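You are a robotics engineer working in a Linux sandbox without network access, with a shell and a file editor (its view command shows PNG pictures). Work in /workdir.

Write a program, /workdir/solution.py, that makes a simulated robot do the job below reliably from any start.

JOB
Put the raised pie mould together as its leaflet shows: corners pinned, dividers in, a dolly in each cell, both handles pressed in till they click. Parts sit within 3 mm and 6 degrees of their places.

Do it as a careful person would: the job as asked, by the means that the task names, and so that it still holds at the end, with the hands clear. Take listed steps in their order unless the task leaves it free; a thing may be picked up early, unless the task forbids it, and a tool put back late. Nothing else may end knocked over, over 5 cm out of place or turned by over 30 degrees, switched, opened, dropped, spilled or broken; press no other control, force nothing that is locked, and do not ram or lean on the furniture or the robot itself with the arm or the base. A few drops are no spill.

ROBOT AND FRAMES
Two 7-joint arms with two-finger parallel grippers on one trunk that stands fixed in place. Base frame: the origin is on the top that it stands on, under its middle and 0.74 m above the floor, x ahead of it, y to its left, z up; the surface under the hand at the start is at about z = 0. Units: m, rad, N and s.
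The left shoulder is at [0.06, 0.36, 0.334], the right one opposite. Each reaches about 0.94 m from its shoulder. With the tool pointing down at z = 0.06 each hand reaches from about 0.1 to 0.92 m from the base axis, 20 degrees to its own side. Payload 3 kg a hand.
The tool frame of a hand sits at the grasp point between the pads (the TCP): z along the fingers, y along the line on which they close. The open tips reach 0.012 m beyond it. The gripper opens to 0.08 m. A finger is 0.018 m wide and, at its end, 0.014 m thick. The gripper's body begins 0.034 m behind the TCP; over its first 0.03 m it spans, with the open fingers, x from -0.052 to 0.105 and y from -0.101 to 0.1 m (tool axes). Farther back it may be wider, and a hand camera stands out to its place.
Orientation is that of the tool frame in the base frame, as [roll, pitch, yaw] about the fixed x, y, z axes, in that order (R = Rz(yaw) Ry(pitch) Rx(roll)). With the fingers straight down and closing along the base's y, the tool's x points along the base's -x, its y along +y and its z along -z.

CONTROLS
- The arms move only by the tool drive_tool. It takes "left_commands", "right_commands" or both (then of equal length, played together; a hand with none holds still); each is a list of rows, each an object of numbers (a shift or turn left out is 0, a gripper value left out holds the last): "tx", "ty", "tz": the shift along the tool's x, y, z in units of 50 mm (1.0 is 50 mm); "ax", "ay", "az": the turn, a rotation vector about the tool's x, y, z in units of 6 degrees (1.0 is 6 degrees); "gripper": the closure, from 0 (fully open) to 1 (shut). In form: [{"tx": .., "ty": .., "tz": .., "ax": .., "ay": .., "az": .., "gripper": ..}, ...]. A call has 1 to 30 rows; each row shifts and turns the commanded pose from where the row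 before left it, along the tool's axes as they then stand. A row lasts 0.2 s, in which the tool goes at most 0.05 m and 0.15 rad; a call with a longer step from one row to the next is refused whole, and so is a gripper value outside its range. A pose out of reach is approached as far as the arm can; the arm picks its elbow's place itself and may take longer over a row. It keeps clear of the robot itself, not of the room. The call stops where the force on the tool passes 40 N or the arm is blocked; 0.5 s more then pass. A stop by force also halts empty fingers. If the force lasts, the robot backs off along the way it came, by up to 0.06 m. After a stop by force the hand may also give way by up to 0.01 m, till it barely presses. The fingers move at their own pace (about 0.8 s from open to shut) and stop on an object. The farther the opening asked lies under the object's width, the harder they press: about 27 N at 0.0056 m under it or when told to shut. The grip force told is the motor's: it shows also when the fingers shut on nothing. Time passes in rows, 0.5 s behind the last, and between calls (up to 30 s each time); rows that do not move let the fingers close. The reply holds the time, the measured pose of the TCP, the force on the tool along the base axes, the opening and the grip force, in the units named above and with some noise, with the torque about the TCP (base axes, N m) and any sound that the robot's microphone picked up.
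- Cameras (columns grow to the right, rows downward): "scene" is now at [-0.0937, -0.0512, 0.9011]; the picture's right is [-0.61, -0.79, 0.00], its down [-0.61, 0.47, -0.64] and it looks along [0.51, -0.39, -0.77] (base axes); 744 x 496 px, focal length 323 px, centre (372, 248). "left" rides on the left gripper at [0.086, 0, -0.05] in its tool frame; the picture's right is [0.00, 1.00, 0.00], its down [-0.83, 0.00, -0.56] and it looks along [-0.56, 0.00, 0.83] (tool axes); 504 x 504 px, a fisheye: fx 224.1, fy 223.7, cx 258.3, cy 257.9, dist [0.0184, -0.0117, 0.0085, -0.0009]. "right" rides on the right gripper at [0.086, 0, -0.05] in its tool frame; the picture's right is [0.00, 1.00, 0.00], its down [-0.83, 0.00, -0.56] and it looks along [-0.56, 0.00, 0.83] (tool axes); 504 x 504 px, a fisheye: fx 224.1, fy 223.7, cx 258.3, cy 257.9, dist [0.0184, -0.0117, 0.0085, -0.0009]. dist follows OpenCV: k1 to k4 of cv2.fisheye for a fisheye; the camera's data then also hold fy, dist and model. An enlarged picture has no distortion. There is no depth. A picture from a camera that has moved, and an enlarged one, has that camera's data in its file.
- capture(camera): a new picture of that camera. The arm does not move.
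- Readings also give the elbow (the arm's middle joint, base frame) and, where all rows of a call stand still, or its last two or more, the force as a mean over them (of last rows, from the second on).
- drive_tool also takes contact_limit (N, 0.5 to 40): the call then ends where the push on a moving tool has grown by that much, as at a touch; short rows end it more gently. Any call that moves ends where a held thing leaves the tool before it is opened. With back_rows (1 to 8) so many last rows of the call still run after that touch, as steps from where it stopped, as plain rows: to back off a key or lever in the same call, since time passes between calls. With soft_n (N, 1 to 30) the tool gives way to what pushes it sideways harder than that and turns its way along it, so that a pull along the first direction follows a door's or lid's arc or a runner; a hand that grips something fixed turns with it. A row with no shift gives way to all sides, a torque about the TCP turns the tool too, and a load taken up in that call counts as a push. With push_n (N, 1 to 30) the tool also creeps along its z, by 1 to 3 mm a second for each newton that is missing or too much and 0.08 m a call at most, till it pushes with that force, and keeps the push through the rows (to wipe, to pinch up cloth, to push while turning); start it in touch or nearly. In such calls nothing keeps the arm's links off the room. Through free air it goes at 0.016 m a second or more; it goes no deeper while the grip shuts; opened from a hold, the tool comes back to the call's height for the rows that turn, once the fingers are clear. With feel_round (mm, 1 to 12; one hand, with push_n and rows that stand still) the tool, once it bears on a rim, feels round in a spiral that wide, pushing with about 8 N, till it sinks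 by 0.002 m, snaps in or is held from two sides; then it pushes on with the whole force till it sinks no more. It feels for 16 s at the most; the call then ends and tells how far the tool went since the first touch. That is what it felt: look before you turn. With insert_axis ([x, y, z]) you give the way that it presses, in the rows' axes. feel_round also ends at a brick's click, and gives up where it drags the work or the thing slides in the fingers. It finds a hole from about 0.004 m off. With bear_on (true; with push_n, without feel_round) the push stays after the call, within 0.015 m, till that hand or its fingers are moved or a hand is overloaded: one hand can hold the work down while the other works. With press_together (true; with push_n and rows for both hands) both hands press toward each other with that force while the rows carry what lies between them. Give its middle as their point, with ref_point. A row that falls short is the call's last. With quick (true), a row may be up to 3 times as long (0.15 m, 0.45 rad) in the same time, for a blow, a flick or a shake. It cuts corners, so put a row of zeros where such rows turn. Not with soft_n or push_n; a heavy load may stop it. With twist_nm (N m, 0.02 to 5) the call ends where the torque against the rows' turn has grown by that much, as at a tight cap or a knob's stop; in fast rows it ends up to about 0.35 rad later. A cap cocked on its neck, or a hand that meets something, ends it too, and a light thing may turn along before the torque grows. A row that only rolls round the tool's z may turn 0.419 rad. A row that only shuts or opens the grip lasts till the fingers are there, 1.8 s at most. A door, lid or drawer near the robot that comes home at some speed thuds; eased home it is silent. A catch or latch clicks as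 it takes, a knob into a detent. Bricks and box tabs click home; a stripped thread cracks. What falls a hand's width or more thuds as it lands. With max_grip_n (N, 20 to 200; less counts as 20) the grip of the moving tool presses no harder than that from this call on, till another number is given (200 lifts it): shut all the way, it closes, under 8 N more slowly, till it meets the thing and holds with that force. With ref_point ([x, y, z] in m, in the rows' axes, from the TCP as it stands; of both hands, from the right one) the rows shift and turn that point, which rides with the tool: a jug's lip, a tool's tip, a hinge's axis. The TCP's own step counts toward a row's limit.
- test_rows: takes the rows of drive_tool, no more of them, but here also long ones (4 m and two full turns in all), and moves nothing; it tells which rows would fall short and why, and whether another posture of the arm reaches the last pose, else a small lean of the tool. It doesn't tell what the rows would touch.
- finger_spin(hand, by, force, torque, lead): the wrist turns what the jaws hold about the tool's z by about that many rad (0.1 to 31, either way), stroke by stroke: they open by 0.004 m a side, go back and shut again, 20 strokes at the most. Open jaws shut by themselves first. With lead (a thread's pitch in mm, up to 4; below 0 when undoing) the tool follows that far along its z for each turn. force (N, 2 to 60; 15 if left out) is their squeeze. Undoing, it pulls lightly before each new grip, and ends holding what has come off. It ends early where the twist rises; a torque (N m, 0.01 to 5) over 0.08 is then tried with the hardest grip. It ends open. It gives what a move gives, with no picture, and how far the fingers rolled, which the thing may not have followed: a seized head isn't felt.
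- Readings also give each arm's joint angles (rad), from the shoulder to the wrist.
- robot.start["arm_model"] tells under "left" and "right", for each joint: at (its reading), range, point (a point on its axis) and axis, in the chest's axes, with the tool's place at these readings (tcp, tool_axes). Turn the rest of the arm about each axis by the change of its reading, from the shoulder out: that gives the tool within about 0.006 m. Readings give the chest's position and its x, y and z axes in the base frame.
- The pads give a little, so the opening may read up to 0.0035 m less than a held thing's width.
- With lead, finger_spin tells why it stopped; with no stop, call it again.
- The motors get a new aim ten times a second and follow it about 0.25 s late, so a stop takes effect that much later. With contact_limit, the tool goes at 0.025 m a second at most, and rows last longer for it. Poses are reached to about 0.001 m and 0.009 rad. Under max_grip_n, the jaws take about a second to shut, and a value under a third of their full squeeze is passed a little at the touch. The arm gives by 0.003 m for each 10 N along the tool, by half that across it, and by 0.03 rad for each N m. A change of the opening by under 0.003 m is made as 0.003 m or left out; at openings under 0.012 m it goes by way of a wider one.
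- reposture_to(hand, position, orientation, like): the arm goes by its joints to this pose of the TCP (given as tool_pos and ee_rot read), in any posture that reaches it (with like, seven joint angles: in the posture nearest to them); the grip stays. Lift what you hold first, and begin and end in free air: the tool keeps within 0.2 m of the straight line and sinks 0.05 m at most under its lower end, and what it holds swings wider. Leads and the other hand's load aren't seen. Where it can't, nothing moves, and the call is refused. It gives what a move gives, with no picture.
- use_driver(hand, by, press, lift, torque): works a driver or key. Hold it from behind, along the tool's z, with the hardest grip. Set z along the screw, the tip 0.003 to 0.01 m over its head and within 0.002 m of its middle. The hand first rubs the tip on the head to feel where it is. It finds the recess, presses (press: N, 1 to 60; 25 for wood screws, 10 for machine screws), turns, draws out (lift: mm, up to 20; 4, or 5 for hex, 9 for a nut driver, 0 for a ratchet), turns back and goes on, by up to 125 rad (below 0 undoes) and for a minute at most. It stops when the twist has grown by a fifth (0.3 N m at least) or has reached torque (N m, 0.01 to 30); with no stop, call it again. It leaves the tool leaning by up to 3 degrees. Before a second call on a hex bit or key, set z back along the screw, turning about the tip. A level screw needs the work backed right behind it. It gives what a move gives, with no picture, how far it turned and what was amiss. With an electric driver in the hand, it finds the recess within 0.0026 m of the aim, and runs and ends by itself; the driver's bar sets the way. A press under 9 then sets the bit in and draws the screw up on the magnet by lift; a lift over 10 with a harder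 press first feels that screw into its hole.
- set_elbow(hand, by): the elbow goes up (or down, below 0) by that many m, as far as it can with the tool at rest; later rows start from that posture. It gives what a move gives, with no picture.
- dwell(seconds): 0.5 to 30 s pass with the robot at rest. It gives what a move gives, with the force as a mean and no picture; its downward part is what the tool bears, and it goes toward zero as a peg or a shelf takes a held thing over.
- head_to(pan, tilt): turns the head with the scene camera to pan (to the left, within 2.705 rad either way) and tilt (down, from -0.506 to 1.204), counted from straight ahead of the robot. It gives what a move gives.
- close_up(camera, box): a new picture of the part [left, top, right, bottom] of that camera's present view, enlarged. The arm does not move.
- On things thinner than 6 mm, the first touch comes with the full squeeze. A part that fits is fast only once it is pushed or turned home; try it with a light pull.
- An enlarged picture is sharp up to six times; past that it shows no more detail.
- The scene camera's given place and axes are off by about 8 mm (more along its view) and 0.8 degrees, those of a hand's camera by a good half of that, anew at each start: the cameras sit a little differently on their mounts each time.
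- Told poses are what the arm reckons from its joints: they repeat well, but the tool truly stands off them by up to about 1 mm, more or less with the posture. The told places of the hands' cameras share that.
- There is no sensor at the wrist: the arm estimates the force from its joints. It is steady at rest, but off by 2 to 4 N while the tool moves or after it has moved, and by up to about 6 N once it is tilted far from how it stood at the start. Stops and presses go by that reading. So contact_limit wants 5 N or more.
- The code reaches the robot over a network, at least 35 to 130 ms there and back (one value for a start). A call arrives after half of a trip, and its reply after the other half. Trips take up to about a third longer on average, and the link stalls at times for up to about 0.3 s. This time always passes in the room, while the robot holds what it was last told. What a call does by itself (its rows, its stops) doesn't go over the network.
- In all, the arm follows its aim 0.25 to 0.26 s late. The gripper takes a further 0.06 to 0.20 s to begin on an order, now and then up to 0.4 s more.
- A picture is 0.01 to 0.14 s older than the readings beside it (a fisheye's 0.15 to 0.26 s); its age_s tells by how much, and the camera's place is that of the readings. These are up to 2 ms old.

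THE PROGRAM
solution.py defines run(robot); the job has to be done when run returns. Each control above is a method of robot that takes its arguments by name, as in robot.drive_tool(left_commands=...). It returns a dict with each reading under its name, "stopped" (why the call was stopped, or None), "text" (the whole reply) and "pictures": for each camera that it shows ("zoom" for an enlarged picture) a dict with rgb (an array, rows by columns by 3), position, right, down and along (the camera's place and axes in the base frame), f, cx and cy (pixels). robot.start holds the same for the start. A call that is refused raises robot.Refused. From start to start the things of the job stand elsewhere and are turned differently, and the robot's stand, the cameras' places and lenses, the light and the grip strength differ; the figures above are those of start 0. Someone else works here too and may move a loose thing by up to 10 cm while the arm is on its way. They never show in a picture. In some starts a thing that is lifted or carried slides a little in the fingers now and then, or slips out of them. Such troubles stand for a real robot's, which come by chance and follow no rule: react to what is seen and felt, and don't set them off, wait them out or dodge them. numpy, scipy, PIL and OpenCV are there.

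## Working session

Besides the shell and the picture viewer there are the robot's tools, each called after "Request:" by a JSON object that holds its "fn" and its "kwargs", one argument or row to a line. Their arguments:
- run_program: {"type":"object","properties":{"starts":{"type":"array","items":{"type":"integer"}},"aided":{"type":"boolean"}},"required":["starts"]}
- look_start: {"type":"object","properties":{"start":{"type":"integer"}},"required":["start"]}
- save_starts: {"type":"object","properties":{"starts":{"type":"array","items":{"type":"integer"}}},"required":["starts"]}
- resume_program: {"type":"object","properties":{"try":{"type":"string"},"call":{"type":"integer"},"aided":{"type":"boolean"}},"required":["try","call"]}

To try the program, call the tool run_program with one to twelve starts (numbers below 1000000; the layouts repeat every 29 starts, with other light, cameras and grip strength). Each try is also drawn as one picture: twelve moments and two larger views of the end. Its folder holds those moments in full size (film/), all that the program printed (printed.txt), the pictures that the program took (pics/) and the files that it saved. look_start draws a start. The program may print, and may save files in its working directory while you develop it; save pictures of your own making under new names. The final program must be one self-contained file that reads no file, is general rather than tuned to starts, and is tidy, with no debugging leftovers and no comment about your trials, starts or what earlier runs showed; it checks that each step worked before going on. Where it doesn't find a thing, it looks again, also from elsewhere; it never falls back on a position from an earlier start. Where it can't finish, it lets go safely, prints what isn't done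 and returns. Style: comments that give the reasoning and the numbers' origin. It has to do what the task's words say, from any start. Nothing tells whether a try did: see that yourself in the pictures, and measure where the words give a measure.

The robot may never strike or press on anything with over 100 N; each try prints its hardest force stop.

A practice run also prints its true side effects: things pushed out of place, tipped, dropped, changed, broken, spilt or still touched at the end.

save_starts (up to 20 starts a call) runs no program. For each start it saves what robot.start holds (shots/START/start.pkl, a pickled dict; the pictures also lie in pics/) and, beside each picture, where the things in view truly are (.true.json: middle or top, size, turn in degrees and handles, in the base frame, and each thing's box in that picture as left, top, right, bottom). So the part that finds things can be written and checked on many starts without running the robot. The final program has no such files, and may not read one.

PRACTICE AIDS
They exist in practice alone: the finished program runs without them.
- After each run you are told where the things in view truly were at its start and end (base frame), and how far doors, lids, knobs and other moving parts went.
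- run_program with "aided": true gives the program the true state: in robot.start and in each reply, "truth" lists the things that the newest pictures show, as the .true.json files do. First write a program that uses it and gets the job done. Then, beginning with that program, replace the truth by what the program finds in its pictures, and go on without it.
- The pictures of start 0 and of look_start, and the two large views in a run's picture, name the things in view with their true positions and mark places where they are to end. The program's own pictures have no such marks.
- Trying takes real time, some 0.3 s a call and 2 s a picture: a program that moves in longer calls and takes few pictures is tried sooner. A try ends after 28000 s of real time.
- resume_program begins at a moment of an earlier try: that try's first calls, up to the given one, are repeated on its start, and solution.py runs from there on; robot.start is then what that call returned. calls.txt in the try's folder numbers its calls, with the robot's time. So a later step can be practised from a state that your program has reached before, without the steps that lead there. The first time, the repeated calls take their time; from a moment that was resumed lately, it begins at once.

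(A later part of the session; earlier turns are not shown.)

```bash
cd /workdir; cat src/g_rescue.py
```

```text
# ------------------------------------------------------- planning for a fallen part
# A fallen part is picked up by whatever grip there is room for.  The left hand then takes it
# over in mid-air, and the right one takes it back with its usual grip.

MID_AIR = (0.28, -0.2, 0.22), (0.42, 0.05, 0.36)  # corners of the space where the hands meet
APART = 0.008  # between the hands: each arm may be 1 mm off, the part in the fingers 3 mm


@functools.cache
def pinches(kind, ahead, lean, skew, count):
    """Random grips at a kind's PINCHES as rows like those of grips(), the firmest first.

    The tool points along `ahead` (part's frame), give or take `lean` about the line on which
    the fingers close; that line is off square by up to `skew`, which the pads set right.
    """
    part, rows = Boxes.of([(kind.shape, np.eye(4))]), []
    for xs, zs, axis, width in PINCHES[kind]:
        axis = unit(np.cross(Z, ahead + 1e-6 * X)) if axis is None else axis
        if abs(axis @ ahead) > 0.8:
            continue
        across, draw = unit(np.cross(axis, ahead)), functools.partial(RNG.uniform, size=count)
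        points = np.c_[draw(*xs) * RNG.choice([-1, 1], count), np.zeros(count), draw(*zs)]
        if skew and not kind.turns:  # round: its x is towards the hand, and the pads may be off centre
            points = points @ [unit(ahead * (X + Y)), Y, Z] + np.outer(7 * draw(-1, 1) ** 3, across)
        yaw, roll, tilt = (most * draw(-1, 1) ** 3 for most in (skew, skew, lean))
        turn = Rotation.from_euler("ZXZ", np.c_[yaw, roll, PI * RNG.integers(2, size=count)])
        R = np.c_[across, axis, np.cross(across, axis)] @ turn.as_matrix()
        # How far the fingertips go past the pinch: a thin part on the table leaves no room.
        depth = 11 * draw(0, 1) ** 2 - 1 if skew else np.full(count, 10)
        corner = 10.3 * abs(np.cos(tilt)) + 8.9 * abs(np.sin(tilt))
        tools = np.tile(np.eye(4), (count, 1, 1))
        tools[:, :3, 3] = (points + (depth - corner)[:, None] * R[:, :, 2]) * MM
        tools[:, :3, :3] = R @ Rotation.from_rotvec(np.outer(tilt, Y)).as_matrix()
        askew = np.hypot(yaw, roll)
        span = width + 3 * np.ceil((width / np.cos(askew) + 18 * np.tan(askew) - width - 1.5) / 3)
        cost = (0.3 * (10 - depth) + 0.05 * norm(points - kind.shape.middle() / MM)
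                + 7 * askew + abs(tilt))
        # A leaning finger reaches a flat thing with its corner only: ask for 12 mm of either pad.
        firm = (depth + 3 - width / 2 * abs(roll) > 6 * abs(np.sin(2 * tilt))) & (span < 76)
        for gap in np.unique(span[firm]):
            chosen = np.flatnonzero(firm & (span == gap))
            hand = hand_boxes(min(gap * MM + TAKE_PLAY, 0.08))
            for by in 0, 0.012, 0.024, 0.04:  # the tips have to get past knuckles and ribs
                if len(chosen):
                    chosen = chosen[part.to_boxes(hand, drawn(tools[chosen], by), 0.003) > 0.002]
            rows += [(cost[i], tools[i], gap * MM) for i in chosen]
    return sorted(rows, key=lambda row: row[0])


def stray_grips(taking, part):
    """Grips for a part that lies anyhow, of those for which the hand has room."""
    rows, found = pinches(part.kind, tuple(-part.pose[2, :3].round(2)), 1.4, 0.6, 20000), []
    for width in {row[2] for row in rows}:
        some, room = [row for row in rows if row[2] == width], taking.room(width)
        tools = part.pose @ np.array([row[1] for row in some])
        free = room.hand.lowest(tools) > HAND_ROOM
        if free.any():
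            free[free] = room.for_hand(tools[free]) > HAND_ROOM
        found += itertools.compress(some, free)
    return sorted(found, key=lambda row: row[0])


def plan_pick(scene, arm, part, tries=600):
    """The firmest grip that the arm has on a part that lies anyhow, or None."""
    taking, best = way_to_take(scene, arm, part), None
    rows = stray_grips(taking, part)
    for extra, grip, width in rows[::len(rows) // tries + 1]:
        if best and best.cost < extra + 0.6:
            break
        over, cost = taking(part.pose @ grip, width)
        better = extra + cost.min(initial=np.inf) < (best.cost if best else np.inf)
        if better and any(between_grips(part.kind, (grip, width), grips(part.kind)[:40])):
            best = Plan(extra + cost.min(), part, grip, width, over[cost.argmin()], pinch=True)
    return best


def way_out(room, T):
    """Three poses that lift a fallen part, with a step aside if something overhangs it."""
    def way(step, height):
        return backed(T, height), flat(*step) @ backed(T, height + 0.004), flat(*step) @ backed(T, 0.04)

    def tightness(choice):
        up, aside, _ = way(*choice)
        line = np.r_[np.linspace(T, up, 8), np.linspace(up, aside, 6),
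                     np.linspace(aside, backed(aside, 0.08), 20)]
        lengths = norm(np.diff(line[:, :3, 3], axis=0))
        return lengths @ (0.02 + np.maximum(1 - room.for_hand(line[1:]) / 0.005, 0) ** 2)

    choices = zip(RNG.uniform(-0.015, 0.015, (200, 2)), RNG.uniform(0.003, 0.03, 200))
    return way(*min([((0, 0), 0.01), *choices], key=tightness))


def plan_lay_down(scene, arm, part):
    """Posture and pose with which a hand lays a part on the bare table, as flat as it can."""
    room = Room(scene, arm, part.width + PUT_PLAY, without=part)
    poses = np.array([flat(*RNG.uniform((0.15, scene.side), (0.6, scene.left)))
                      @ pose(turn=RNG.normal(0, (0.5, 0.5, 0))) @ hand_down(yaw, 0)
                      for yaw in RNG.uniform(-PI, PI, 3000)])
    poses[:, 2, 3] -= Boxes.of([(part.shape, part.local)]).lowest(poses)
    free = floor_room(scene, part, poses @ part.local)
    cost = (poses @ part.local)[:, 2] @ np.r_[part.shape.middle(), 1] - free
    for T in poses[free > 0.01][cost[free > 0.01].argsort()]:
        over, strains = descents(room, T, 0.05)
        if len(over):
            return over[strains.argmin()], T
    raise Trouble(f"there is no room to lay the {part.name} down")


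def pushed(room, thing, T, step):
    """Yield the tool's and a thing's pose as shut fingers push it along, while both have room.

    The fingers are slippery, so they push square to the surface that they meet; the thing gives
    way as if its weight rested on all its edges alike.
    """
    P, points, hand = thing.pose, thing.shape.points[::4], hand_boxes(0)
    if not thing.kind:  # of a board only the top is drawn
        points = np.r_[points, points * (X + Y)]
    gyration = apply(P, points)[:, :2].var(0).sum()
    # Its pose is known to 2 mm, so some of its points seem to lie within what it touches.
    sunk = [(room.small.to_points(apply(raised(P, 0.002), points)) == 0).sum() + 6]
    while room.for_hand(T[None])[0] > HAND_ROOM and sunk[-1] <= sunk[0]:
        yield T, P
        T, world = pose(step) @ T, apply(P, points)
        probes = world[:, None] + 1e-4 * np.array([0 * X, X, Y])
        gaps = hand.to_points(apply(inv(raised(T, -0.002)), probes))
        i = gaps[:, 0].argmin()
        normal = np.r_[gaps[i, 1:] - gaps[i, 0], 0] / 1e-4
        if gaps[i, 0] < 0.003:
            middle = apply(P, thing.shape.middle())
            moment = np.cross(world[i] - middle, normal)[2]
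            push = (0.003 - gaps[i, 0]) / (normal @ normal + moment ** 2 / gyration + 0.1)
            P = pose(middle + push * normal, push * moment / gyration * Z) @ pose(-middle) @ P
            sunk.append((room.small.to_points(apply(raised(P, 0.002), points)) == 0).sum())
            off_the_table = step[0] < 0 and world[:, 0].min() < 0.02
            # Half of the 5 cm and 30 degrees by which the task lets other things move.
            too_far = apart(P, thing.pose) > 0.025 or norm(turn_of(inv(P) @ thing.pose)) > 0.25
            if off_the_table or room.large.to_points(world).min() == 0 or too_far and not thing.kind:
                return


def beside(scene, room, thing, count=4000):
    """Yield random poses of the shut hand with its tips just beside a thing, and low at it."""
    points, boxes = thing.corners(), Boxes.of(thing.bulk())
    hands = [hand_down(yaw, lean) for yaw, lean in RNG.normal((0, 0.15), (9, 0.5), (count, 2))]
    tools = np.array([pose(-fingertip(T)) @ T for T in hands])
    offsets = tools[:, :3, 3].copy()
    low, high = points.min(0) - 0.025, np.r_[points.max(0)[:2] + 0.025, points[:, 2].mean()]
    for _ in range(60):
        tips = RNG.uniform(low, high, (count, 3))
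        tips[:, 2] = np.maximum(tips[:, 2], scene.ground(tips) + 0.003)
        tools[:, :3, 3] = tips + offsets
        near = tools[abs(boxes.to_boxes(room.hand, tools, 0.01) - 0.006) < 0.003]
        yield from near[room.for_hand(near) > HAND_ROOM]


def pushes(scene, arm, thing):
    """Yield (cost, the thing's pose after it, posture, start, end) of random pushes at a thing."""
    around, beyond = Room(scene, arm, 0), Room(scene, arm, 0, without=thing)
    points = apply(thing.pose, thing.shape.points)
    for T in itertools.islice(beside(scene, around, thing), 1500):
        step = 0.002 * unit((points[RNG.integers(len(points))] - fingertip(T)) * (X + Y))
        over, cost = descents(around, T, 0.05)
        steps = RNG.integers(15, 45) if len(over) else 0
        way, q = list(itertools.islice(pushed(beyond, thing, T, step), steps)), over
        for end, P in way[::5] + way[-1:]:
            q = arm.follow(q, end)
            cost = np.maximum(cost, strain(beyond, q))
        if np.isfinite(cost).any() and norm(apply(P, thing.shape.points) - points).max() > 0.01:
            yield cost.min(), P, over[cost.argmin()], T, end


def plan_nudge(scene, arm, part):
    """(thing, posture, start, end) of the push that leaves the hand most room at a fallen part."""
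    points, found = apply(part.pose, part.shape.points), []
    boards = [board for board in (scene.base, scene.rack, scene.block) if not board.nudges
              and Boxes.of(board.bulk()).to_points(points).min() < 0.02 > points[:, 2].min() * 2]
    for thing in [part] + boards:
        for cost, P, *push in itertools.islice(pushes(scene, arm, thing), 25):
            later, twin = scene.imagine()
            twin[thing].put(P, None)
            if thing is not part and floor_room(later, twin[thing], [P])[0] < 0.004:
                continue
            pick, T = plan_pick(later, arm, twin[part], 30), twin[part].pose
            # Where no one push is enough, it should end on open table before the arm.
            around = Boxes.of(sum((other.bulk() for other in later.present()
                                   if other is not twin[part]), []))
            free = np.minimum(around.to_points(apply(T, part.shape.points)), 0.04).mean()
            cost = 0.3 * cost + 3 * (thing is not part)
            cost += pick.cost - 50 * free if pick else 99 - 500 * free + 50 * apart(T, FOOT @ flat(0.3))
            found.append((cost, thing, *push))
            note('      nudge', thing.name, cost, (P - thing.pose)[:2, 3], yaw_of(P @ inv(thing.pose)))
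    if not found:
        raise Trouble(f"the hand has no way to get at the {part.name}")
    return min(found, key=lambda row: row[0])[1:]


def squared(kind, T, gap):
    """A part's pose in the hand once the pads, which shut to that gap, have set it square."""
    faces = [T[1, :3] * (X + Y if axis is None else axis)
             for _, _, axis, width in PINCHES[kind] if abs(width * MM - gap) < 0.005]
    face = unit(max(faces, key=norm, default=T[1, :3]))
    return pose(turn=np.cross(T[:3, :3] @ face, Y)) @ T


def lever(part, T, grip):
    """The arm on which a part at T pulls round the line between the pads by its weight."""
    return abs(np.cross(part.shape.middle() - grip[:3, 3], T[2, :3]) @ grip[:3, 1])


def passable(given, given_width, taken, taken_width):
    """Whether one hand can come to its grip on a part, and the other then leave its own."""
    giver, taker = (hand_boxes(round(width + TAKE_PLAY, 3)) for width in (given_width, taken_width))
    T = inv(given) @ taken
    return all(giver.to_boxes(taker, np.array([drawn(T, by), raised(T, by)])).min() > APART
               for by in np.linspace(0, 0.1, 11))


@functools.cache
def helping_grips(kind):
    """Pinches from all sides, the firmest first; faces are held more firmly than edges."""
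    rows = [(cost + 20 * width, grip, width)
            for ahead in SIDES for cost, grip, width in pinches(kind, tuple(ahead), 0, 0, 1)]
    return sorted(rows, key=lambda row: row[0])


def between_grips(kind, present, wanted):
    """Yield the helping grips that go with the present grip and with one of the wanted ones."""
    for cost, *grip in helping_grips(kind):
        if passable(*present, *grip):
            fitting = (extra for extra, *other in wanted if passable(*grip, *other))
            yield from ((cost + extra, *grip) for extra in itertools.islice(fitting, 1))


def useful_grips(scene, arm, part):
    """The usual grips with which a part goes to a place, or at least to a spot on the way."""
    kind, rows = part.kind, []
    putting = way_to_put(scene, arm.beside(REST, 0.08), part)
    goals = [(0, scene.base.pose @ T) for T in scene.open_places(kind)]
    goals += [(4, pose_of(holder) @ T) for holder, T in free_spots(scene, part)[:2]]
    for extra, grip, width in grips(kind)[:150]:
        costs = (detour + putting(raised(T @ turn @ grip, early(kind, grip)), width)[1].min(initial=np.inf)
                 for detour, T in goals for turn in kind.symmetries())
        rows += [(extra + cost, grip, width) for cost in itertools.islice(filter(np.isfinite, costs), 1)]
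    return sorted(rows, key=lambda row: row[0])


def stations(scene, arm, part):
    """(cost, pose, posture) in which an arm holds its part out and can draw back, the best first."""
    room = Room(scene, arm.beside(REST, 0.08), part.width + TAKE_PLAY, without=part)
    grip, found = inv(part.local), []
    for turn in Rotation.random(200, RNG).as_rotvec():
        T = pose(RNG.uniform(*MID_AIR), turn)
        back, cost = descents(room, T @ grip, LIFT, drawn)
        cost = cost + 0.2 * norm(back - arm.q) + 30 * lever(part, T, grip)
        if len(back):
            found.append((cost.min(), T, arm.follow(back[[cost.argmin()]], T @ grip)[0]))
    return sorted(found, key=lambda row: row[0])


def plan_pass(scene, giver, part):
    """The giver's posture, and the other arm's plan to take over the part that it holds."""
    taker, present, best = giver.other, (inv(part.local), part.width), None
    wanted = useful_grips(scene, giver if giver.name == "right" else taker, part)
    options = [(cost + 20, *grip, True) for cost, *grip in between_grips(part.kind, present, wanted)]
    if taker.name == "right":
        options += [(*row, False) for row in wanted if passable(*present, *row[1:])]
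    held_out = [(cost, T, q, taker.beside(q, part.width + TAKE_PLAY))
                for cost, T, q in stations(scene, giver, part)[:50]]
    for extra, grip, width, pinch in sorted(options, key=lambda row: row[0])[:30]:
        for cost, T, q, other in held_out:
            if best and best[1].cost < extra + cost + 1:
                break
            over, more = descents(Room(scene, other, width + TAKE_PLAY, part), T @ grip, 0.09, drawn)
            more = more + extra + cost + 0.2 * norm(over - taker.q) + 30 * lever(part, T, grip)
            if more.min(initial=np.inf) < (best[1].cost if best else np.inf):
                best = q, Plan(more.min(), part, grip, width, over[more.argmin()], pinch=pinch)
    if not best:
        raise Trouble(f"the hands have no way to pass the {part.name}")
    return best
```

```bash
cd /workdir; cat src/g_plan.py
```

```text
# -------------------------------------------------------------------------- planning

ARM_ROOM = 0.014   # the balls stand for the arm to within about 6 mm
HAND_ROOM = 0.002  # straight above a measured part the hand keeps its line to 1 mm
LIFT = 0.13        # takes a part well over the tallest thing, a dolly in its cell (103 mm)

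# Leans of the hand, best first.  A slight one shows the camera a part's lower end, a strong
# one reaches nearer to the arm's foot or keeps the hand off a wall.
LEANS = (0.2, 0.1, 0.0, 0.3, -0.1, 0.45, -0.2, 0.6, -0.35, 0.8, -0.5, 1.0, -0.7, 1.15, 1.3)


def strain(room, q):
    """How unwelcome postures are: near a joint's end or near anything; inf if too near."""
    free, joints = room.for_arm(room.arm.chain(q)), joint_room(q)
    cost = (np.maximum(0.06 - free, 0) / 0.03) ** 2 + (np.maximum(0.3 - joints, 0) / 0.2) ** 2
    for posture in room.arm.shunned:
        cost += 5 * (abs(q - posture).max(1) < 0.4)
    return np.where((free > ARM_ROOM) & (joints > JOINT_ROOM), cost, np.inf)


def backed(T, by):
    """A tool pose drawn back: straight up, or as steeply as slanting pads allow."""
    closing = T[:3, 1]
    return pose(by * unit(Z - closing * closing[2] * (abs(closing[2]) > 0.15))) @ T


def drawn(T, by):
    """A tool pose drawn back along the fingers."""
    return T @ flat(z=-by)


def descents(room, T, least, back=backed):
    """Postures, at least `least` back from T, from which the tool goes straight to it."""
    found = [np.zeros((0, 8))]
    free = room.for_hand(np.array([back(T, z) for z in np.linspace(0, LIFT, 16)])).min()
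    q = room.arm.postures(T) if free > HAND_ROOM else []
    cost = np.zeros(len(q))
    for z in np.linspace(0, LIFT, 5):
        if not len(q):
            break
        before, q = q, room.arm.follow(q, back(T, z))
        # Near a singular posture the elbow swings far, or flips, in a short move of the tool.
        swing = abs(q - before).max(1) / 0.4
        flip = 0.45 / np.hypot(np.sin(q[:, 1]), np.cos(q[:, 2]))
        cost = np.maximum(cost, strain(room, q) + swing ** 4 + flip ** 4)
        q, cost = q[cost < 9], cost[cost < 9]
        if z >= least:
            found.append(np.c_[q, cost + 10 * (LIFT - z) + (0.002 / free) ** 2])
    found = np.vstack(found)
    return found[:, :7], found[:, 7]


@functools.cache
def grips(kind):
    """(cost, tool on the part, width between the pads) of every grip, the handiest first."""
    part, body = Boxes.of([(kind.shape, np.eye(4))]), Boxes.of(hand_shapes(0)[2:])
    found = []
    for (rank, lean), hold in itertools.product(enumerate(LEANS), kind.holds):
        corner = 10.3 * np.cos(lean) + 8.9 * abs(np.sin(lean))  # of a fingertip, below the TCP
        hand = (pose((hold.shift * MM, 0, 0), (hold.slant, 0, 0))
                @ in_mm(0, 0, corner - (4 if hold.slant else 0)) @ hand_down(0, lean))
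        for yaw in np.arange(0, 360, 22.5 if hold.heading is None else 180) + (hold.heading or 0):
            grip = in_mm(0, 0, hold.floor, yaw) @ hand
            if part.to_boxes(body, grip[None])[0] > 0.004:
                cost = 0.15 * (rank + hold.floor - kind.holds[0].floor)
                cost += hold.cost + 0.1 * abs(hold.shift) + 3 * abs(hold.slant)
                found.append((cost, grip, hold.width * MM))
    return sorted(found, key=lambda row: row[0])


TAKE_PLAY, PUT_PLAY = 0.010, 0.007  # opening beyond the part's width


def fingertip(T):
    """Middle of the lower edge of the shut fingertips."""
    return min(apply(T, np.array([(-9, 0, 11.5), (9, 0, 11.5)]) * MM), key=lambda P: P[2])


def early(kind, grip):
    """How far above its place a part is let go because the fingers are in its way."""
    return max(kind.sunk + 0.0015 - fingertip(grip)[2], 0)


class Way:
    """One end of a transfer: descents of the hand round a part, worked out once each."""

    def __init__(self, scene, arm, part, play, least):
        self.room = functools.cache(lambda width: Room(scene, arm, width + play, without=part))
        self.least, self.known = least, {}

    def __call__(self, T, width):
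        key = width, *T.round(4).ravel()
            self.known[key] = descents(self.room(width), T, self.least)


def way_to_take(scene, arm, part):
    return Way(scene, arm, part, TAKE_PLAY, 0.05)


def way_to_put(scene, arm, part):
    return Way(scene, arm, part, PUT_PLAY, part.kind.gates[0] + 0.02)


# grip: the tool on the part.  place: the part on its new holder (None: the table).  over_part and
# over_place: postures straight above the two.  pinch: the grip is only fit to pass the part on.
Plan = collections.namedtuple("Plan", "cost part grip width over_part holder place over_place pinch",
                              defaults=(None, None, None, False))


def plan_transfer(scene, arm, part, holder, places):
    """The best grip and postures to take a part to one of some places, or None."""
    kind, best = part.kind, None
    taking, putting = way_to_take(scene, arm, part), way_to_put(scene, arm, part)
    held = part.holder is arm
    places = [place @ turn for place in places for turn in kind.symmetries()]
    for extra, grip, width in [(0, inv(part.local), part.width)] if held else grips(kind):
        if best and best.cost < extra + 0.6:
            continue
        take, take_cost = (arm.q[None], np.zeros(1)) if held else taking(part.pose @ grip, width)
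        above = early(kind, grip)
        for place in places if len(take) else ():
            put, put_cost = putting(raised(pose_of(holder) @ place @ grip, above), width)
            if len(put):
                travel = abs(take - arm.q).max(1)[:, None] + 2 * abs(take[:, None] - put).max(2)
                cost = take_cost[:, None] + 1.5 * put_cost + 0.15 * travel + extra
                i, j = np.unravel_index(cost.argmin(), cost.shape)
                if not best or cost[i, j] < best.cost:
                    best = Plan(cost[i, j], part, grip, width, take[i], holder, place, put[j])
    return best


def plan_press(scene, arm, part):
    """A posture from which the shut fingertips go straight down onto a part's top."""
    room = Room(scene, arm, 0, without=part)
    top = apply(part.pose, part.shape.bounds()[1] * [0, 0, 1])
    for lean, yaw in itertools.product(LEANS, yaw_of(part.pose) + np.arange(8) * PI / 4):
        T = hand_down(yaw, lean)
        q, cost = descents(room, pose(top - fingertip(T)) @ T, 0.05)
        if len(q):
            return q[cost.argmin()]
    raise Trouble(f"the hand has no way to press on the {part.name}")


def floor_room(scene, thing, poses):
    """Free table round a thing if it stood at each of the poses."""
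    ends = Shape()
    ends.block((-2000, 2000), (-2000, scene.side / MM), (0, 50))
    ends.block((-2000, 2000), (scene.left / MM, 2000), (0, 50))
    ends.block((-2000, 0), (-2000, 2000), (0, 50))
    ends.block((0, 132), (-425, -295), (0, 50))  # the arm's foot
    others = [(other.shape, other.pose) for other in scene.present()
              if other is not thing and not other.holder]
    body = Boxes.of([(thing.shape, np.eye(4))])
    return Boxes.of(others + [(ends, np.eye(4))]).to_boxes(body, np.array(poses))


def free_spots(scene, part):
    """(holder, pose on it) where a part can be set down for a while."""
    spots = scene.seats(part)
    if part.kind in (DOLLY, HANDLE):  # these stand on the bare table, best well off the foot
        ring = [on_table(FOOT) @ flat(yaw=yaw) @ flat(reach) for reach in (0.35, 0.3, 0.4, 0.25)
                for yaw in sorted(np.arange(-1.5, 1.5, 0.15), key=abs)]
        spots += [(None, T) for T, free in zip(ring, floor_room(scene, part, ring)) if free > 0.03]
    return spots[:12]


def plan_relay(scene, arm, part, places):
    """A transfer to a free spot from which another grip takes the part on to its place."""
    for holder, T in free_spots(scene, part):
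        later, twin = scene.imagine()
        twin[part].put(pose_of(holder) @ T, None)
        if plan_transfer(later, arm, twin[part], later.base, places):
            plan = plan_transfer(scene, arm, part, holder, [T])
            if plan:
                return plan
    return None


def excess_strain(scene, arm, part, slots, place):
    """0 if a part goes from one of the slots to a place with ease, up to 30 if not at all."""
    taking, putting, least = way_to_take(scene, arm, part), way_to_put(scene, arm, part), 30
    for extra, grip, width in grips(part.kind):
        if least <= max(extra - 3.5, 0):
            break
        cost = putting(place @ grip, width)[1].min(initial=99) + max(extra, 1.5) - 4
        if cost < least:
            direct = any(len(taking(slot @ grip, width)[1]) for slot in slots)
            least = min(least, cost + (0 if direct else 8 if part.kind is HANDLE else 20))
    return max(least, 0)


def hardship(scene, arm, T, enough=np.inf):
    """How hard the outer places still to be filled are to reach if the base stands at T."""
    later, total = scene.imagine()[0], 0
    later.base.put(T, None)
    for kind in ORDER:
        slots = [part.pose for part in later.loose(kind)]
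        for part, place in zip(later.loose(kind), later.open_places(kind)):
            if kind in (SHORT, LONG, HANDLE) and total < enough:
                total += excess_strain(later, arm, part, slots, T @ place)
            part.put(T @ place, later.base)
    return total


def tow_path(start, change):
    return [start @ flat(*change * share) for share in np.linspace(0, 1, 7)[1:]]


def plan_tow(scene, arm, part):
    """A grip on a part in the base to drag the base by, if that makes the rest easier."""
    base, best = scene.base, None
    steps = np.arange(-0.15, 0.151, 0.015)
    # A part at the base's end can only pull it lengthwise; a long wall is near its middle.
    sideways, turns = (steps, np.arange(-0.45, 0.46, 0.15)) if part.kind is LONG else ([0], [0])
    changes = np.array(list(itertools.product(steps, sideways, [0], turns)))
    ends = np.array([base.pose @ flat(*change) for change in changes])
    price = 4 + 40 * norm(changes[:, :2]) + 10 * abs(changes[:, 3])
    # A quick guess at the hardship, to pick the few moves that are worth working out.
    spots = (ends[:, None] @ np.array(HANDLE.places + LONG.places))[..., :2, 3]
    crowding = (np.maximum(0.225 - norm(spots - FOOT[:2, 3]), 0)
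                + np.maximum(scene.side + 0.15 - spots[..., 1], 0)).sum(1)
    needed = min(floor_room(scene, base, [base.pose])[0], 0.008) - 0.001
    free = np.flatnonzero(floor_room(scene, base, ends) > needed)
    least = hardship(scene, arm, base.pose)
    for i in sorted(free, key=lambda i: price[i] + 300 * crowding[i])[:25]:
        path = tow_path(base.pose, changes[i])
        if price[i] < least and floor_room(scene, base, path).min() > needed:
            cost = price[i] + hardship(scene, arm, ends[i], least - price[i])
            plan = cost < least and plan_drag(scene, arm, part, path)
            if plan:
                least, best = cost, plan
    note('tow', least, best and (inv(base.pose) @ best.place)[:2, 3], best and yaw_of(inv(base.pose) @ best.place))
    return best


def plan_drag(scene, arm, part, path):
    """The handiest grip on a part in the base with which the arm can follow the base's path."""
    taking, rows, best = way_to_take(scene, arm, part), grips(part.kind), None
    if part.kind is LONG and not scene.loose(PIN):  # the pinned mould is held across both walls
        rows = [(extra, flat(y=-0.032) @ grip, 0.068) for extra, grip, _ in rows]
    for extra, grip, width in rows:
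        over, cost = taking(part.pose @ grip, width)
        room = Room(scene, arm, width + TAKE_PLAY, without=scene.base)
        tools = [T @ part.local @ grip for T in [scene.base.pose] + path]
        tools.append(backed(tools[-1], 0.05))
        if len(over) and room.for_hand(np.array(tools[1:])).min() > 0.007:
            q = over
            for T in tools:
                q = arm.follow(q, T)
                cost = np.maximum(cost, strain(room, q))
            cost = cost + extra + 0.3 * abs(over - arm.q).max(1)
            if cost.min() < (best.cost if best else np.inf):
                best = Plan(cost.min(), part, grip, width, over[cost.argmin()], None, path[-1])
    return best


def plan_move(scene, arm, parts):
    """A transfer of one of some like parts: to its place, or else to a spot on the way."""
    places = scene.open_places(parts[0].kind) if parts else []
    plans = itertools.chain(
        (plan_transfer(scene, arm, part, scene.base, [T]) for T in places for part in parts),
        (plan_relay(scene, arm, part, places) for part in parts))
    return next(filter(None, plans), None)


class Route:
    """Finds postures between which the arm can go by its joints without touching anything."""

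    # Room for the arm, room for the hand, height of the hand's or the load's lowest corner.
    NEEDS = np.array([0.025, 0.02, 0.125])

    def __init__(self, room, start, goal):
        self.room, self.ends = room, np.array([start, goal])
        self.at_ends = self.margins(self.ends) - [0.002, 0.001, 0.004]

    def margins(self, q):
        frames = self.room.arm.chain(q)
        return np.c_[self.room.for_arm(frames), self.room.for_hand(frames[:, 8]),
                     self.room.hand.lowest(frames[:, 8])]

    def reach(self, a, b, ease):
        """Share of the line from a to b that is free; near a tight end less room has to do."""
        line = np.linspace(a, b, int(norm(b - a) / 0.04) + 3)
        away = np.maximum(cdist(line, self.ends) - 0.05, 0)[..., None] * [0.03, 0.03, 0.1]
        needs = np.minimum(self.NEEDS * (1 - 0.4 * ease), (self.at_ends + away * (1 - ease)).min(1))
        for first in range(0, len(line), 24):
            piece = slice(first, first + 24)
            free = (self.margins(line[piece]) > needs[piece]).all(1)
            if not free.all():
                return max(first + free.argmin() - 1, 0) / len(line)
        return 1

    def find(self):
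        """Grow a tree from each end towards random postures till they meet, then cut corners."""
        trees = [[[end]] for end in self.ends]
        for attempt in range(3000):
            ease, side = min(attempt / 600, 0.85), attempt % 2
            aim = self.ends[1]
            if attempt:
                about = self.ends[0] + RNG.random() * (self.ends[1] - self.ends[0])
                scatter = RNG.normal(size=7) * RNG.uniform(0.1, min(0.3 + attempt / 60, 1.5))
                aim = np.clip(about + scatter, LOW + 0.12, HIGH - 0.12)
            for tree in trees[side], trees[1 - side]:
                branch = tree[norm(np.array([b[-1] for b in tree]) - aim).argmin()]
                share = self.reach(branch[-1], aim, ease)
                if share == 0:
                    break
                aim = aim if share == 1 else branch[-1] + 0.8 * share * (aim - branch[-1])
                tree.append(branch + [aim])
            if share == 1:
                note('route', attempt)
                return self.shortened(trees[0][-1] + trees[1][-1][-2::-1], ease)
        raise Trouble("the arm has no free way")

    def shortened(self, path, ease):
        """Leave out the postures that are not needed and pull the others in."""
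        def free(*postures):
            return all(self.reach(a, b, ease) == 1 for a, b in zip(postures, postures[1:]))

        out, i = path[:1], 0
        while i < len(path) - 1:
            i = next(j for j in range(len(path) - 1, i, -1) if j == i + 1 or free(path[i], path[j]))
            out.append(path[i])
        for joints, i in itertools.product([1, *np.eye(7)] * 2, range(1, len(out) - 1)):
            nearer = out[i] + 0.5 * joints * ((out[i - 1] + out[i + 1]) / 2 - out[i])
            if free(out[i - 1], nearer, out[i + 1]):
                out[i] = nearer
        return out[1:]
```

```bash
cd /workdir; cat src/f_arm.py; cat tools/dev.py; cat exp/w1.py; cat tools/ed.py
```

```text
# ------------------------------------------------------------------- arm's geometry
# The right arm of robot.start["arm_model"], as Denavit-Hartenberg rows (a, d, sin alpha).

FOOT = flat(0.06, -0.36, 0.001)
ROWS = ((0, 0.333, 0), (0, 0, -1), (0, 0.316, 1), (0.0825, 0, 1),
        (-0.0825, 0.384, -1), (0, 0, 1), (0.088, 0, 1))
TOOL = flat(z=0.207)
SIGN, ZERO = np.array([1, 1, 1, -1, 1, -1, 1]), np.array([0, 0, 0, 0, 0, PI, PI])
LOW = np.array([-2.862, -1.727, -2.862, 0.105, -2.862, -0.575, -3.647])
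HIGH = np.array([2.862, 1.727, 2.862, 3.036, 2.862, 3.124, 2.076])
JOINT_ROOM = 0.03
REST = np.array([0, -0.5, 0, 1.85, 0, 1.8, 0])  # hand 0.6 m up, above the other arm's work

# Its outline as chains of balls: (joint frame, radius, from, to, how many), in mm.
LIMBS = ((0, 75, (-80, 35, 30), (-80, -35, 30), 2), (0, 76, (0, 0, 20), (0, 0, 50), 2),
         (0, 64, (0, 0, 90), (0, 0, 120), 2),
         (1, 60, (0, 0, -180), (0, 0, -150), 2), (1, 60, (0, 0, -120), (0, -80, 0), 5),
         (2, 60, (0, 0, -40), (0, 0, 40), 3), (2, 60, (0, 0, 80), (0, -120, 0), 5),
         (2, 60, (0, -170, 0), (0, -170, 0), 1), (3, 60, (0, 0, -90), (82, 55, 0), 4),
         (4, 60, (0, 0, 0), (0, 0, 0), 1), (4, 60, (0, 0, 55), (-82, 80, 0), 4),
         (5, 58, (0, 0, -260), (0, 35, -180), 3), (5, 42, (0, 75, -140), (0, 90, -50), 4),
         (5, 55, (0, 75, 0), (0, 10, 0), 3), (6, 52, (44, 0, 0), (44, 0, 0), 1),
         (7, 50, (0, 0, -20), (0, 0, 85), 4))
BALL_FRAME = np.concatenate([[frame] * n for frame, _, _, _, n in LIMBS])
BALL_RADIUS = np.concatenate([[radius] * n for _, radius, _, _, n in LIMBS]) * MM
BALL_MIDDLE = np.concatenate([np.linspace(a, b, n) for _, _, a, b, n in LIMBS]) * MM


def link(i, angle):
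    a, d, sin_alpha = ROWS[i]
    c, s = np.cos(angle), np.sin(angle)
    T = np.tile(flat(z=d), np.shape(angle) + (1, 1))
    T[..., 0, 0], T[..., 0, 1], T[..., 1, 0], T[..., 1, 1] = c, -s, s, c
    return pose((a, 0, 0), (sin_alpha * PI / 2, 0, 0)) @ T


def joint_room(q):
    return np.minimum(q - LOW, HIGH - q).min(-1)


class Linkage:
    """Kinematics of one arm; the left one is the mirror image of the right."""

    def __init__(self, name):
        self.name = name
        self.side = np.array([1, 1 if name == "right" else -1, 1])
        self.mirror = np.outer([*self.side, 1], [*self.side, 1])
        self.q, self.gap, self.other = REST, 0.08, None
        self.shunned = []  # postures in which the arm did not do as it was told

    def chain(self, q):
        """Frames of the foot, the seven joints and the tool, for one posture or many."""
        angle = np.asarray(q) * SIGN + ZERO
        frames = [np.tile(FOOT, angle.shape[:-1] + (1, 1))]
        for i in range(7):
            frames.append(frames[-1] @ link(i, angle[..., i]))
        return np.stack(frames + [frames[-1] @ TOOL], -3) * self.mirror

    def beside(self, q, gap):
        """A stand-in for this arm, for whom the other one has another posture and opening."""
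        arm, other = copy.copy(self), copy.copy(self.other)
        arm.other, other.q, other.gap = other, q, gap
        return arm

    def balls(self, frames):
        at = frames[..., BALL_FRAME, :, :]
        return (at[..., :3, :3] @ (BALL_MIDDLE * self.side)[..., None])[..., 0] + at[..., :3, 3]

    def postures(self, T, count=130):
        """Postures that put the tool at T: closed form for each of many angles of joint 7."""
        T = T * self.mirror
        t7 = np.tile(np.linspace(LOW[6], HIGH[6], count) + PI, 4)
        wrist_over, shoulder = np.repeat([0, 0, 1, 1], count), np.repeat([1, -1, 1, -1], count)
        R6 = T[:3, :3] @ link(6, t7)[:, :3, :3].swapaxes(1, 2)
        wrist = (T @ inv(TOOL))[:3, 3] - ROWS[6][0] * R6[:, :, 0]
        v = np.einsum("nij,ni->nj", R6, raised(FOOT, ROWS[0][1])[:3, 3] - wrist)
        upper, crank, fore = ROWS[2][1], ROWS[3][0], ROWS[4][1]
        l1, l2 = np.hypot(upper, crank), np.hypot(fore, crank)
        with np.errstate(invalid="ignore"):  # out of reach gives NaN, which fails the last test
            t4 = np.arccos((l1 ** 2 + l2 ** 2 - norm(v) ** 2) / (2 * l1 * l2))
            t4 -= PI + np.arctan2(crank, upper) + np.arctan2(crank, fore)
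            a = crank - crank * np.cos(t4) - upper * np.sin(t4)
            b = crank * np.sin(t4) - upper * np.cos(t4) - fore
            t5 = np.arcsin(v[:, 2] / a)
            t5 = np.where(wrist_over, PI - t5, t5)
            t6 = np.arctan2(b, a * np.cos(t5)) - np.arctan2(v[:, 1], v[:, 0])
            R3 = R6 @ (link(3, t4) @ link(4, t5) @ link(5, t6))[:, :3, :3].swapaxes(1, 2)
            t2 = shoulder * np.arccos(np.clip(R3[:, 2, 2], -1, 1))
            t1 = np.arctan2(shoulder * R3[:, 1, 2], shoulder * R3[:, 0, 2])
            t3 = np.arctan2(shoulder * R3[:, 2, 1], -shoulder * R3[:, 2, 0])
            q = (np.stack([t1, t2, t3, t4, t5, t6, t7], 1) - ZERO) * SIGN
            q = wrap(q - (LOW + HIGH) / 2) + (LOW + HIGH) / 2
            return q[joint_room(q) > JOINT_ROOM]

    def follow(self, q, T):
        """Postures after a short straight move to T by least joint motion, as drive_tool goes."""
        for _ in range(3):
            F = self.chain(q) * self.mirror
            axes, tool, goal = F[:, 1:8, :3, 2] * SIGN[:, None], F[:, 8], T * self.mirror
            J = np.concatenate([np.cross(axes, tool[:, None, :3, 3] - F[:, 1:8, :3, 3]), axes], 2)
            turn = np.cross(tool[:, :3, :3], goal[None, :3, :3], axis=1).sum(2) / 2
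            miss = np.concatenate([goal[:3, 3] - tool[:, :3, 3], turn], 1)[..., None]
            q = q + (J @ np.linalg.solve(J.swapaxes(1, 2) @ J + 1e-6 * np.eye(6), miss))[..., 0]
        return q


# ------------------------------------------------------------------------ free room

class Boxes:
    """Boxes with their middles, axes and half sizes."""

    def __init__(self, middle, axes, half):
        self.middle, self.axes, self.half = middle, axes, half

    @staticmethod
    def of(items):
        rows = [(apply(T, (low + high) / 2), T[:3, :3], (high - low) / 2)
                for shape, T in items for low, high in shape.boxes]
        return Boxes(*map(np.array, zip(*rows)))

    def to_points(self, points):
        """Distance from each point to the nearest box."""
        local = points @ np.hstack(self.axes) - (self.middle[:, None] @ self.axes).ravel()
        beyond = np.maximum(abs(local) - self.half.ravel(), 0) ** 2
        return np.sqrt((beyond[..., 0::3] + beyond[..., 1::3] + beyond[..., 2::3]).min(-1))

    def lowest(self, poses):
        """Height of the lowest corner, for each pose of these boxes."""
        up = poses[:, 2, :3]
        reach = (abs(up @ self.axes) * self.half[:, None]).sum(2)
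        return (self.middle @ up.T - reach).min(0) + poses[:, 2, 3]

    def to_boxes(self, other, poses, enough=0.04):
        """For each pose of the other boxes, a lower bound on their distance from these."""
        middle = other.middle @ poses[:, :3, :3].swapaxes(1, 2) + poses[:, None, :3, 3]
        local = middle @ np.hstack(self.axes) - (self.middle[:, None] @ self.axes).ravel()
        local = local.reshape(*middle.shape[:2], -1, 3)
        rough = norm(np.maximum(abs(local) - self.half, 0)) - norm(other.half)[:, None]
        n, i, j = np.nonzero(rough < enough)
        R = self.axes[j].swapaxes(1, 2) @ poses[n, :3, :3] @ other.axes[i]
        d, mine, theirs = local[n, i, j], self.half[j], other.half[i]
        gap_a = abs(d) - mine - (abs(R) @ theirs[..., None])[..., 0]
        gap_b = abs(d[:, None] @ R)[:, 0] - theirs - (mine[:, None] @ abs(R))[:, 0]
        out = np.full(len(poses), enough)
        np.minimum.at(out, n, np.maximum(norm(np.maximum(gap_a, 0)), norm(np.maximum(gap_b, 0))))
        return out


def hand_shapes(gap, tool=np.eye(4)):
    fingers = [(FINGER, tool @ flat(yaw=k * PI) @ flat(y=gap / 2)) for k in (0, 1)]
    return fingers + [(PALM, tool), (CAMERA, tool)]


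@functools.cache
def hand_boxes(gap):
    return Boxes.of(hand_shapes(gap))


class Room:
    """How much free room an arm has among the things, with an opening and perhaps a load."""

    def __init__(self, scene, arm, gap, without=None, load=None):
        self.arm = arm
        fixed = Shape()
        fixed.block((-2000, 2000), (-2000, scene.side / MM - 15), (0, 2000))  # side wall
        fixed.block((scene.back / MM, 2000), (-2000, 2000), (0, 2000))        # back wall
        fixed.block((-2000, -400), (-2000, 2000), (0, 2000))                  # behind, unseen
        fixed.block((100, 700), (scene.left / MM, 900), (0, 50))              # the other kit
        resting = arm.other.chain(arm.other.q)
        self.other = arm.other.balls(resting)
        large = [(fixed, np.eye(4)), (MAST, np.eye(4))] + hand_shapes(arm.other.gap, resting[8])
        small = [(TABLE, np.eye(4))]
        for thing in scene.present():
            if thing.shape is LEAFLET:
                large += thing.bulk()
            elif without is None or without not in (thing, thing.holder):
                small += thing.bulk()
        self.large, self.small = Boxes.of(large), Boxes.of(small)
        self.hand = Boxes.of(hand_shapes(gap) + ([load] if load else []))
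        self.body = Boxes.of(hand_shapes(gap)[2:])

    def for_hand(self, tools):
        """Room round the hand; less is counted near the large things, which are known roughly."""
        return np.minimum(self.large.to_boxes(self.hand, tools, 0.044) - 0.004,
                          self.small.to_boxes(self.hand, tools))

    def for_arm(self, frames):
        """Room between the arm and the things, the other arm, itself and its own hand."""
        balls, r = self.arm.balls(frames), BALL_RADIUS
        trunk, moving = BALL_FRAME <= 2, BALL_FRAME > 0
        wrist, before_wrist = slice(-12, None), slice(0, -9)
        room = (self.large.to_points(balls[:, moving]) - r[moving]).min(1)
        n, k = np.nonzero((balls[..., 2] - r < 0.15) & ~trunk)
        np.minimum.at(room, n, self.small.to_points(balls[n, k]) - r[k])
        itself = norm(balls[:, wrist, None] - balls[:, None, trunk]) - r[trunk] - r[wrist, None]
        other = cdist(balls[:, ~trunk].reshape(-1, 3), self.other) - r
        other = other.min(1).reshape(len(balls), -1) - r[~trunk]
        both = np.concatenate([balls[:, before_wrist], self.other + 0 * balls], 1)
        both = (both - frames[:, 8, None, :3, 3]) @ frames[:, 8, :3, :3]
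        # The drive stops by itself where palm or camera come within 35 mm of the robot.
        hand = np.minimum(self.hand.to_points(both), self.body.to_points(both) - 0.024)
        hand = hand - np.r_[r[before_wrist], r]
        return np.min([room, itself.min((1, 2)), other.min(1), hand.min(1)], 0)

import pickle,sys,time
import glob
note=print
for f in sorted(glob.glob('/workdir/src/*.py')): exec(compile(open(f).read(),f,'exec'))
np.set_printoptions(precision=3,suppress=True,linewidth=200)
def told(p):
    T=np.eye(4);R=np.stack([p['right'],p['down'],p['along']],1);u,_,v=np.linalg.svd(R);T[:3,:3]=u@v;T[:3,3]=p['position'];return T
def tool(r,h):
    T=np.eye(4);T[:3,:3]=Rotation.from_euler('xyz',r[h+'_ee_rot']).as_matrix();T[:3,3]=r[h+'_tool_pos'];return T
def six(x): return pose(x[:3],x[3:6])
def draw(view,items,sc=2,txt=''):
    im=cv2.resize((255*(view.rgb/255.)**.75).astype(np.uint8),None,fx=sc,fy=sc,interpolation=cv2.INTER_CUBIC)
    for k,(shape,T,scr) in enumerate(items):
        for u in seen_edges(view,shape,T,scr)[1]:
            x,y=np.rint((u+.5)*sc-.5).astype(int); im[y,x]=[(0,255,0),(255,0,255),(0,255,255),(255,255,0)][k%4]
    cv2.putText(im,txt,(3,14),0,.45,(255,255,0))
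    return im
def sheet(ims,cols,f='/workdir/view/a.png'):
    h=max(i.shape[0] for i in ims);w=max(i.shape[1] for i in ims)
    ims=[np.pad(i,((0,h-i.shape[0]),(0,w-i.shape[1]),(0,0))) for i in ims]
    while len(ims)%cols: ims.append(ims[0]*0)
    cv2.imwrite(f,np.vstack([np.hstack(ims[i:i+cols]) for i in range(0,len(ims),cols)])[...,::-1])
def dimfit(make,dims,sig,sights,spread,x0=None,its=(4,3,2,1.5,1,1)):
    "sights: (view, place(x), screens); joint fit of dims (dict, mm) and x"
    keys=list(sig);x=np.zeros(len(spread)) if x0 is None else x0.copy();d0=dict(dims);dims=dict(dims)
    for gate in its:
        sh=make(**dims);alt=[make(**{**dims,k:dims[k]+1e-4}) for k in keys];A=[];r=[];w=[]
        for view,place,scr in sights:
            T=place(x);eye=inv(T)[:3,3];con=lambda s:s.points+s.radius[:,None]*unit(np.cross(s.along,s.points-eye))
            P,uv,run=seen_edges(view,sh,T,scr)
            if not len(P): continue
            from scipy.spatial import cKDTree
            idx=cKDTree(con(sh)).query(P)[1];n=run[:,::-1]*[-1,1]
            J=[((view.pixels(apply(place(x+d),P))-uv)*n).sum(1)/1e-6 for d in 1e-6*np.eye(len(x))]+[((view.pixels(apply(T,con(s)[idx]))-uv)*n).sum(1)/1e-4 if len(s.points)==len(sh.points) else 0*idx for s in alt]
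            c=edge_strength(view,uv,run,np.full(len(P),10.),81);l,m,rr=c[:,:-2],c[:,1:-1],c[:,2:]
            wh=(np.arange(1,80)-40+np.clip((rr-l)/np.maximum(2*(2*m-l-rr),1e-9),-1,1))/4
            near=((m>l)&(m>=rr))*m*m/(m*m+.035**2)*np.exp(-.5*(wh/gate)**2);k=near.argmax(1);i=np.arange(len(P))
            A.append(np.stack(J,1));r.append(wh[i,k]);w.append(near[i,k])
        A,r,w=map(np.concatenate,(A,r,w));pr=np.r_[spread,[sig[k] for k in keys]]**-2.
        H=(A.T*w)@A+np.diag(pr);s=np.linalg.solve(H,(A.T*w)@r-pr*np.r_[x,[dims[k]-d0[k] for k in keys]])
        x+=s[:len(x)]
        for k,v in zip(keys,s[len(x):]): dims[k]+=v
    print('support %.2f rms %.2f'%(w.mean(),np.sqrt((w*r*r).sum()/w.sum())),' '.join('%s=%.2f(%.2f)'%(k,dims[k],e) for k,e in zip(keys,np.sqrt(np.diag(np.linalg.inv(H)))[len(x):])))
    return dims,x
sys.path.insert(0,'/workdir/tools')
from plot import truth
def tpose(t): return flat(*t['centre'][:2],t['foot_top_z'][0],np.radians(t['yaw']))
def calview(p,run):
    M,Mn=pickle.load(open('/workdir/exp/mount.pkl','rb'))[run,p['hand']];return View(p,told(p)@inv(Mn)@M)
keep=lambda *a:None
SH={'leaflet':LEAFLET,'base':BASE,'rack':RACK,'block':BLOCK,'tray':TRAY,**{k.name:k.shape for k in ORDER}};KD={k.name:k for k in ORDER}
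def shots(run):
    d=sorted(glob.glob(f'/workdir/runs/*{run}/shots.pkl'))[-1][:-4]
    return [s for f in sorted(glob.glob(d+'*.pkl')) for s in pickle.load(open(f,'rb'))]
def sview(s):
    return View({**s['data'],'rgb':cv2.imdecode(s['png'],1)},s['camera'],[(sh,inv(s['mount'])@T) for sh,T in hand_shapes(s['gap'])[:3]])
def sscene(s):
    sc=Scene();sc.things=[Thing(n,SH[n],T,None,KD.get(n)) for n,T,h in s['things']]
    for t,(n,T,h) in zip(sc.things,s['things']):
        t.held=h=='right'
        if h and h not in('left','right'): t.put(T,next(o for o in sc.things if o.name==h))
    for t,f in zip(sc.things,s.get('flags',[])): t.lost,t.astray,t.home=f
    if s['room']: sc.side,sc.back,sc.left=s['room']
    return sc
def overlay(v,sc,scale=1.5,txt=''):
    it=[(t.shape,inv(v.camera)@t.pose) for t in sc.things]
    return draw(v,[(*a,v.hand+[b for b in it if b is not a]) for a in it],scale,txt)
def state(run,i,S={}):
    "scene and arms of a shot"
    if run not in S: S[run]=shots(run)
    s=S[run][i];sc=sscene(s)
    sc.base,sc.rack,sc.block=(next(t for t in sc.things if t.name==n) for n in('base','rack','block'))
    a,b=Linkage('right'),Linkage('left');a.other,b.other=b,a
    (a.q,b.q)=(s['q'],s['lq']) if s['hand']=='right' else (s['lq'],s['q'])
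    for m in a,b: m.pose=m.chain(m.q)[8]
    for t,(n,T,h) in zip(sc.things,s['things']):
        if h in('left','right'): t.put(T,a if h=='right' else b)
    sc.first_views=[sview(x) for x in S[run][3:8] if not x['things']]
    return sc,a,S[run]
exec(open('/workdir/tools/dev.py').read())
N=[];note=lambda *a:N.append(a)
for run,i in ('043_start146',93),('043_start146',108),('043_start140',105),('043_start140',158):
    sc,a,S=state(run,i);part=next(t for t in sc.things if t.astray);t=time.time();part.put(sc.rested(part,part.pose),None)
    G=stray_grips(way_to_take(sc,a,part),part);p=plan_pick(sc,a,part)
    print(end='',flush=True);print(run,i,part.name,apply(part.pose,part.shape.middle()),'grips',len(G),'pick',p and p.cost.round(1),'%.0fs'%(time.time()-t))
    if not p or p.cost>7:
        N.clear();t=time.time()
        try: plan_nudge(sc,a,part)
        except Trouble as e: print(e)
        print('   %d %.0fs'%(len(N),time.time()-t),*['%s %.1f %s %.2f;'%n[1:] for n in sorted(N,key=lambda n:n[2])[:3]])
def sub(f,*pairs):
    f='/workdir/src/'+f if '/' not in f else f
    s=open(f).read()
    for a,b in zip(pairs[::2],pairs[1::2]):
        assert s.count(a)==1,(f,a,s.count(a))
        s=s.replace(a,b)
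    open(f,'w').write(s)
def between(f,a,b,new):
    f='/workdir/src/'+f;s=open(f).read();assert s.count(a)==1,(a,s.count(a));i=s.index(a);j=s.index(b,i) if b else len(s)
    open(f,'w').write(s[:i]+new+s[j:])
```

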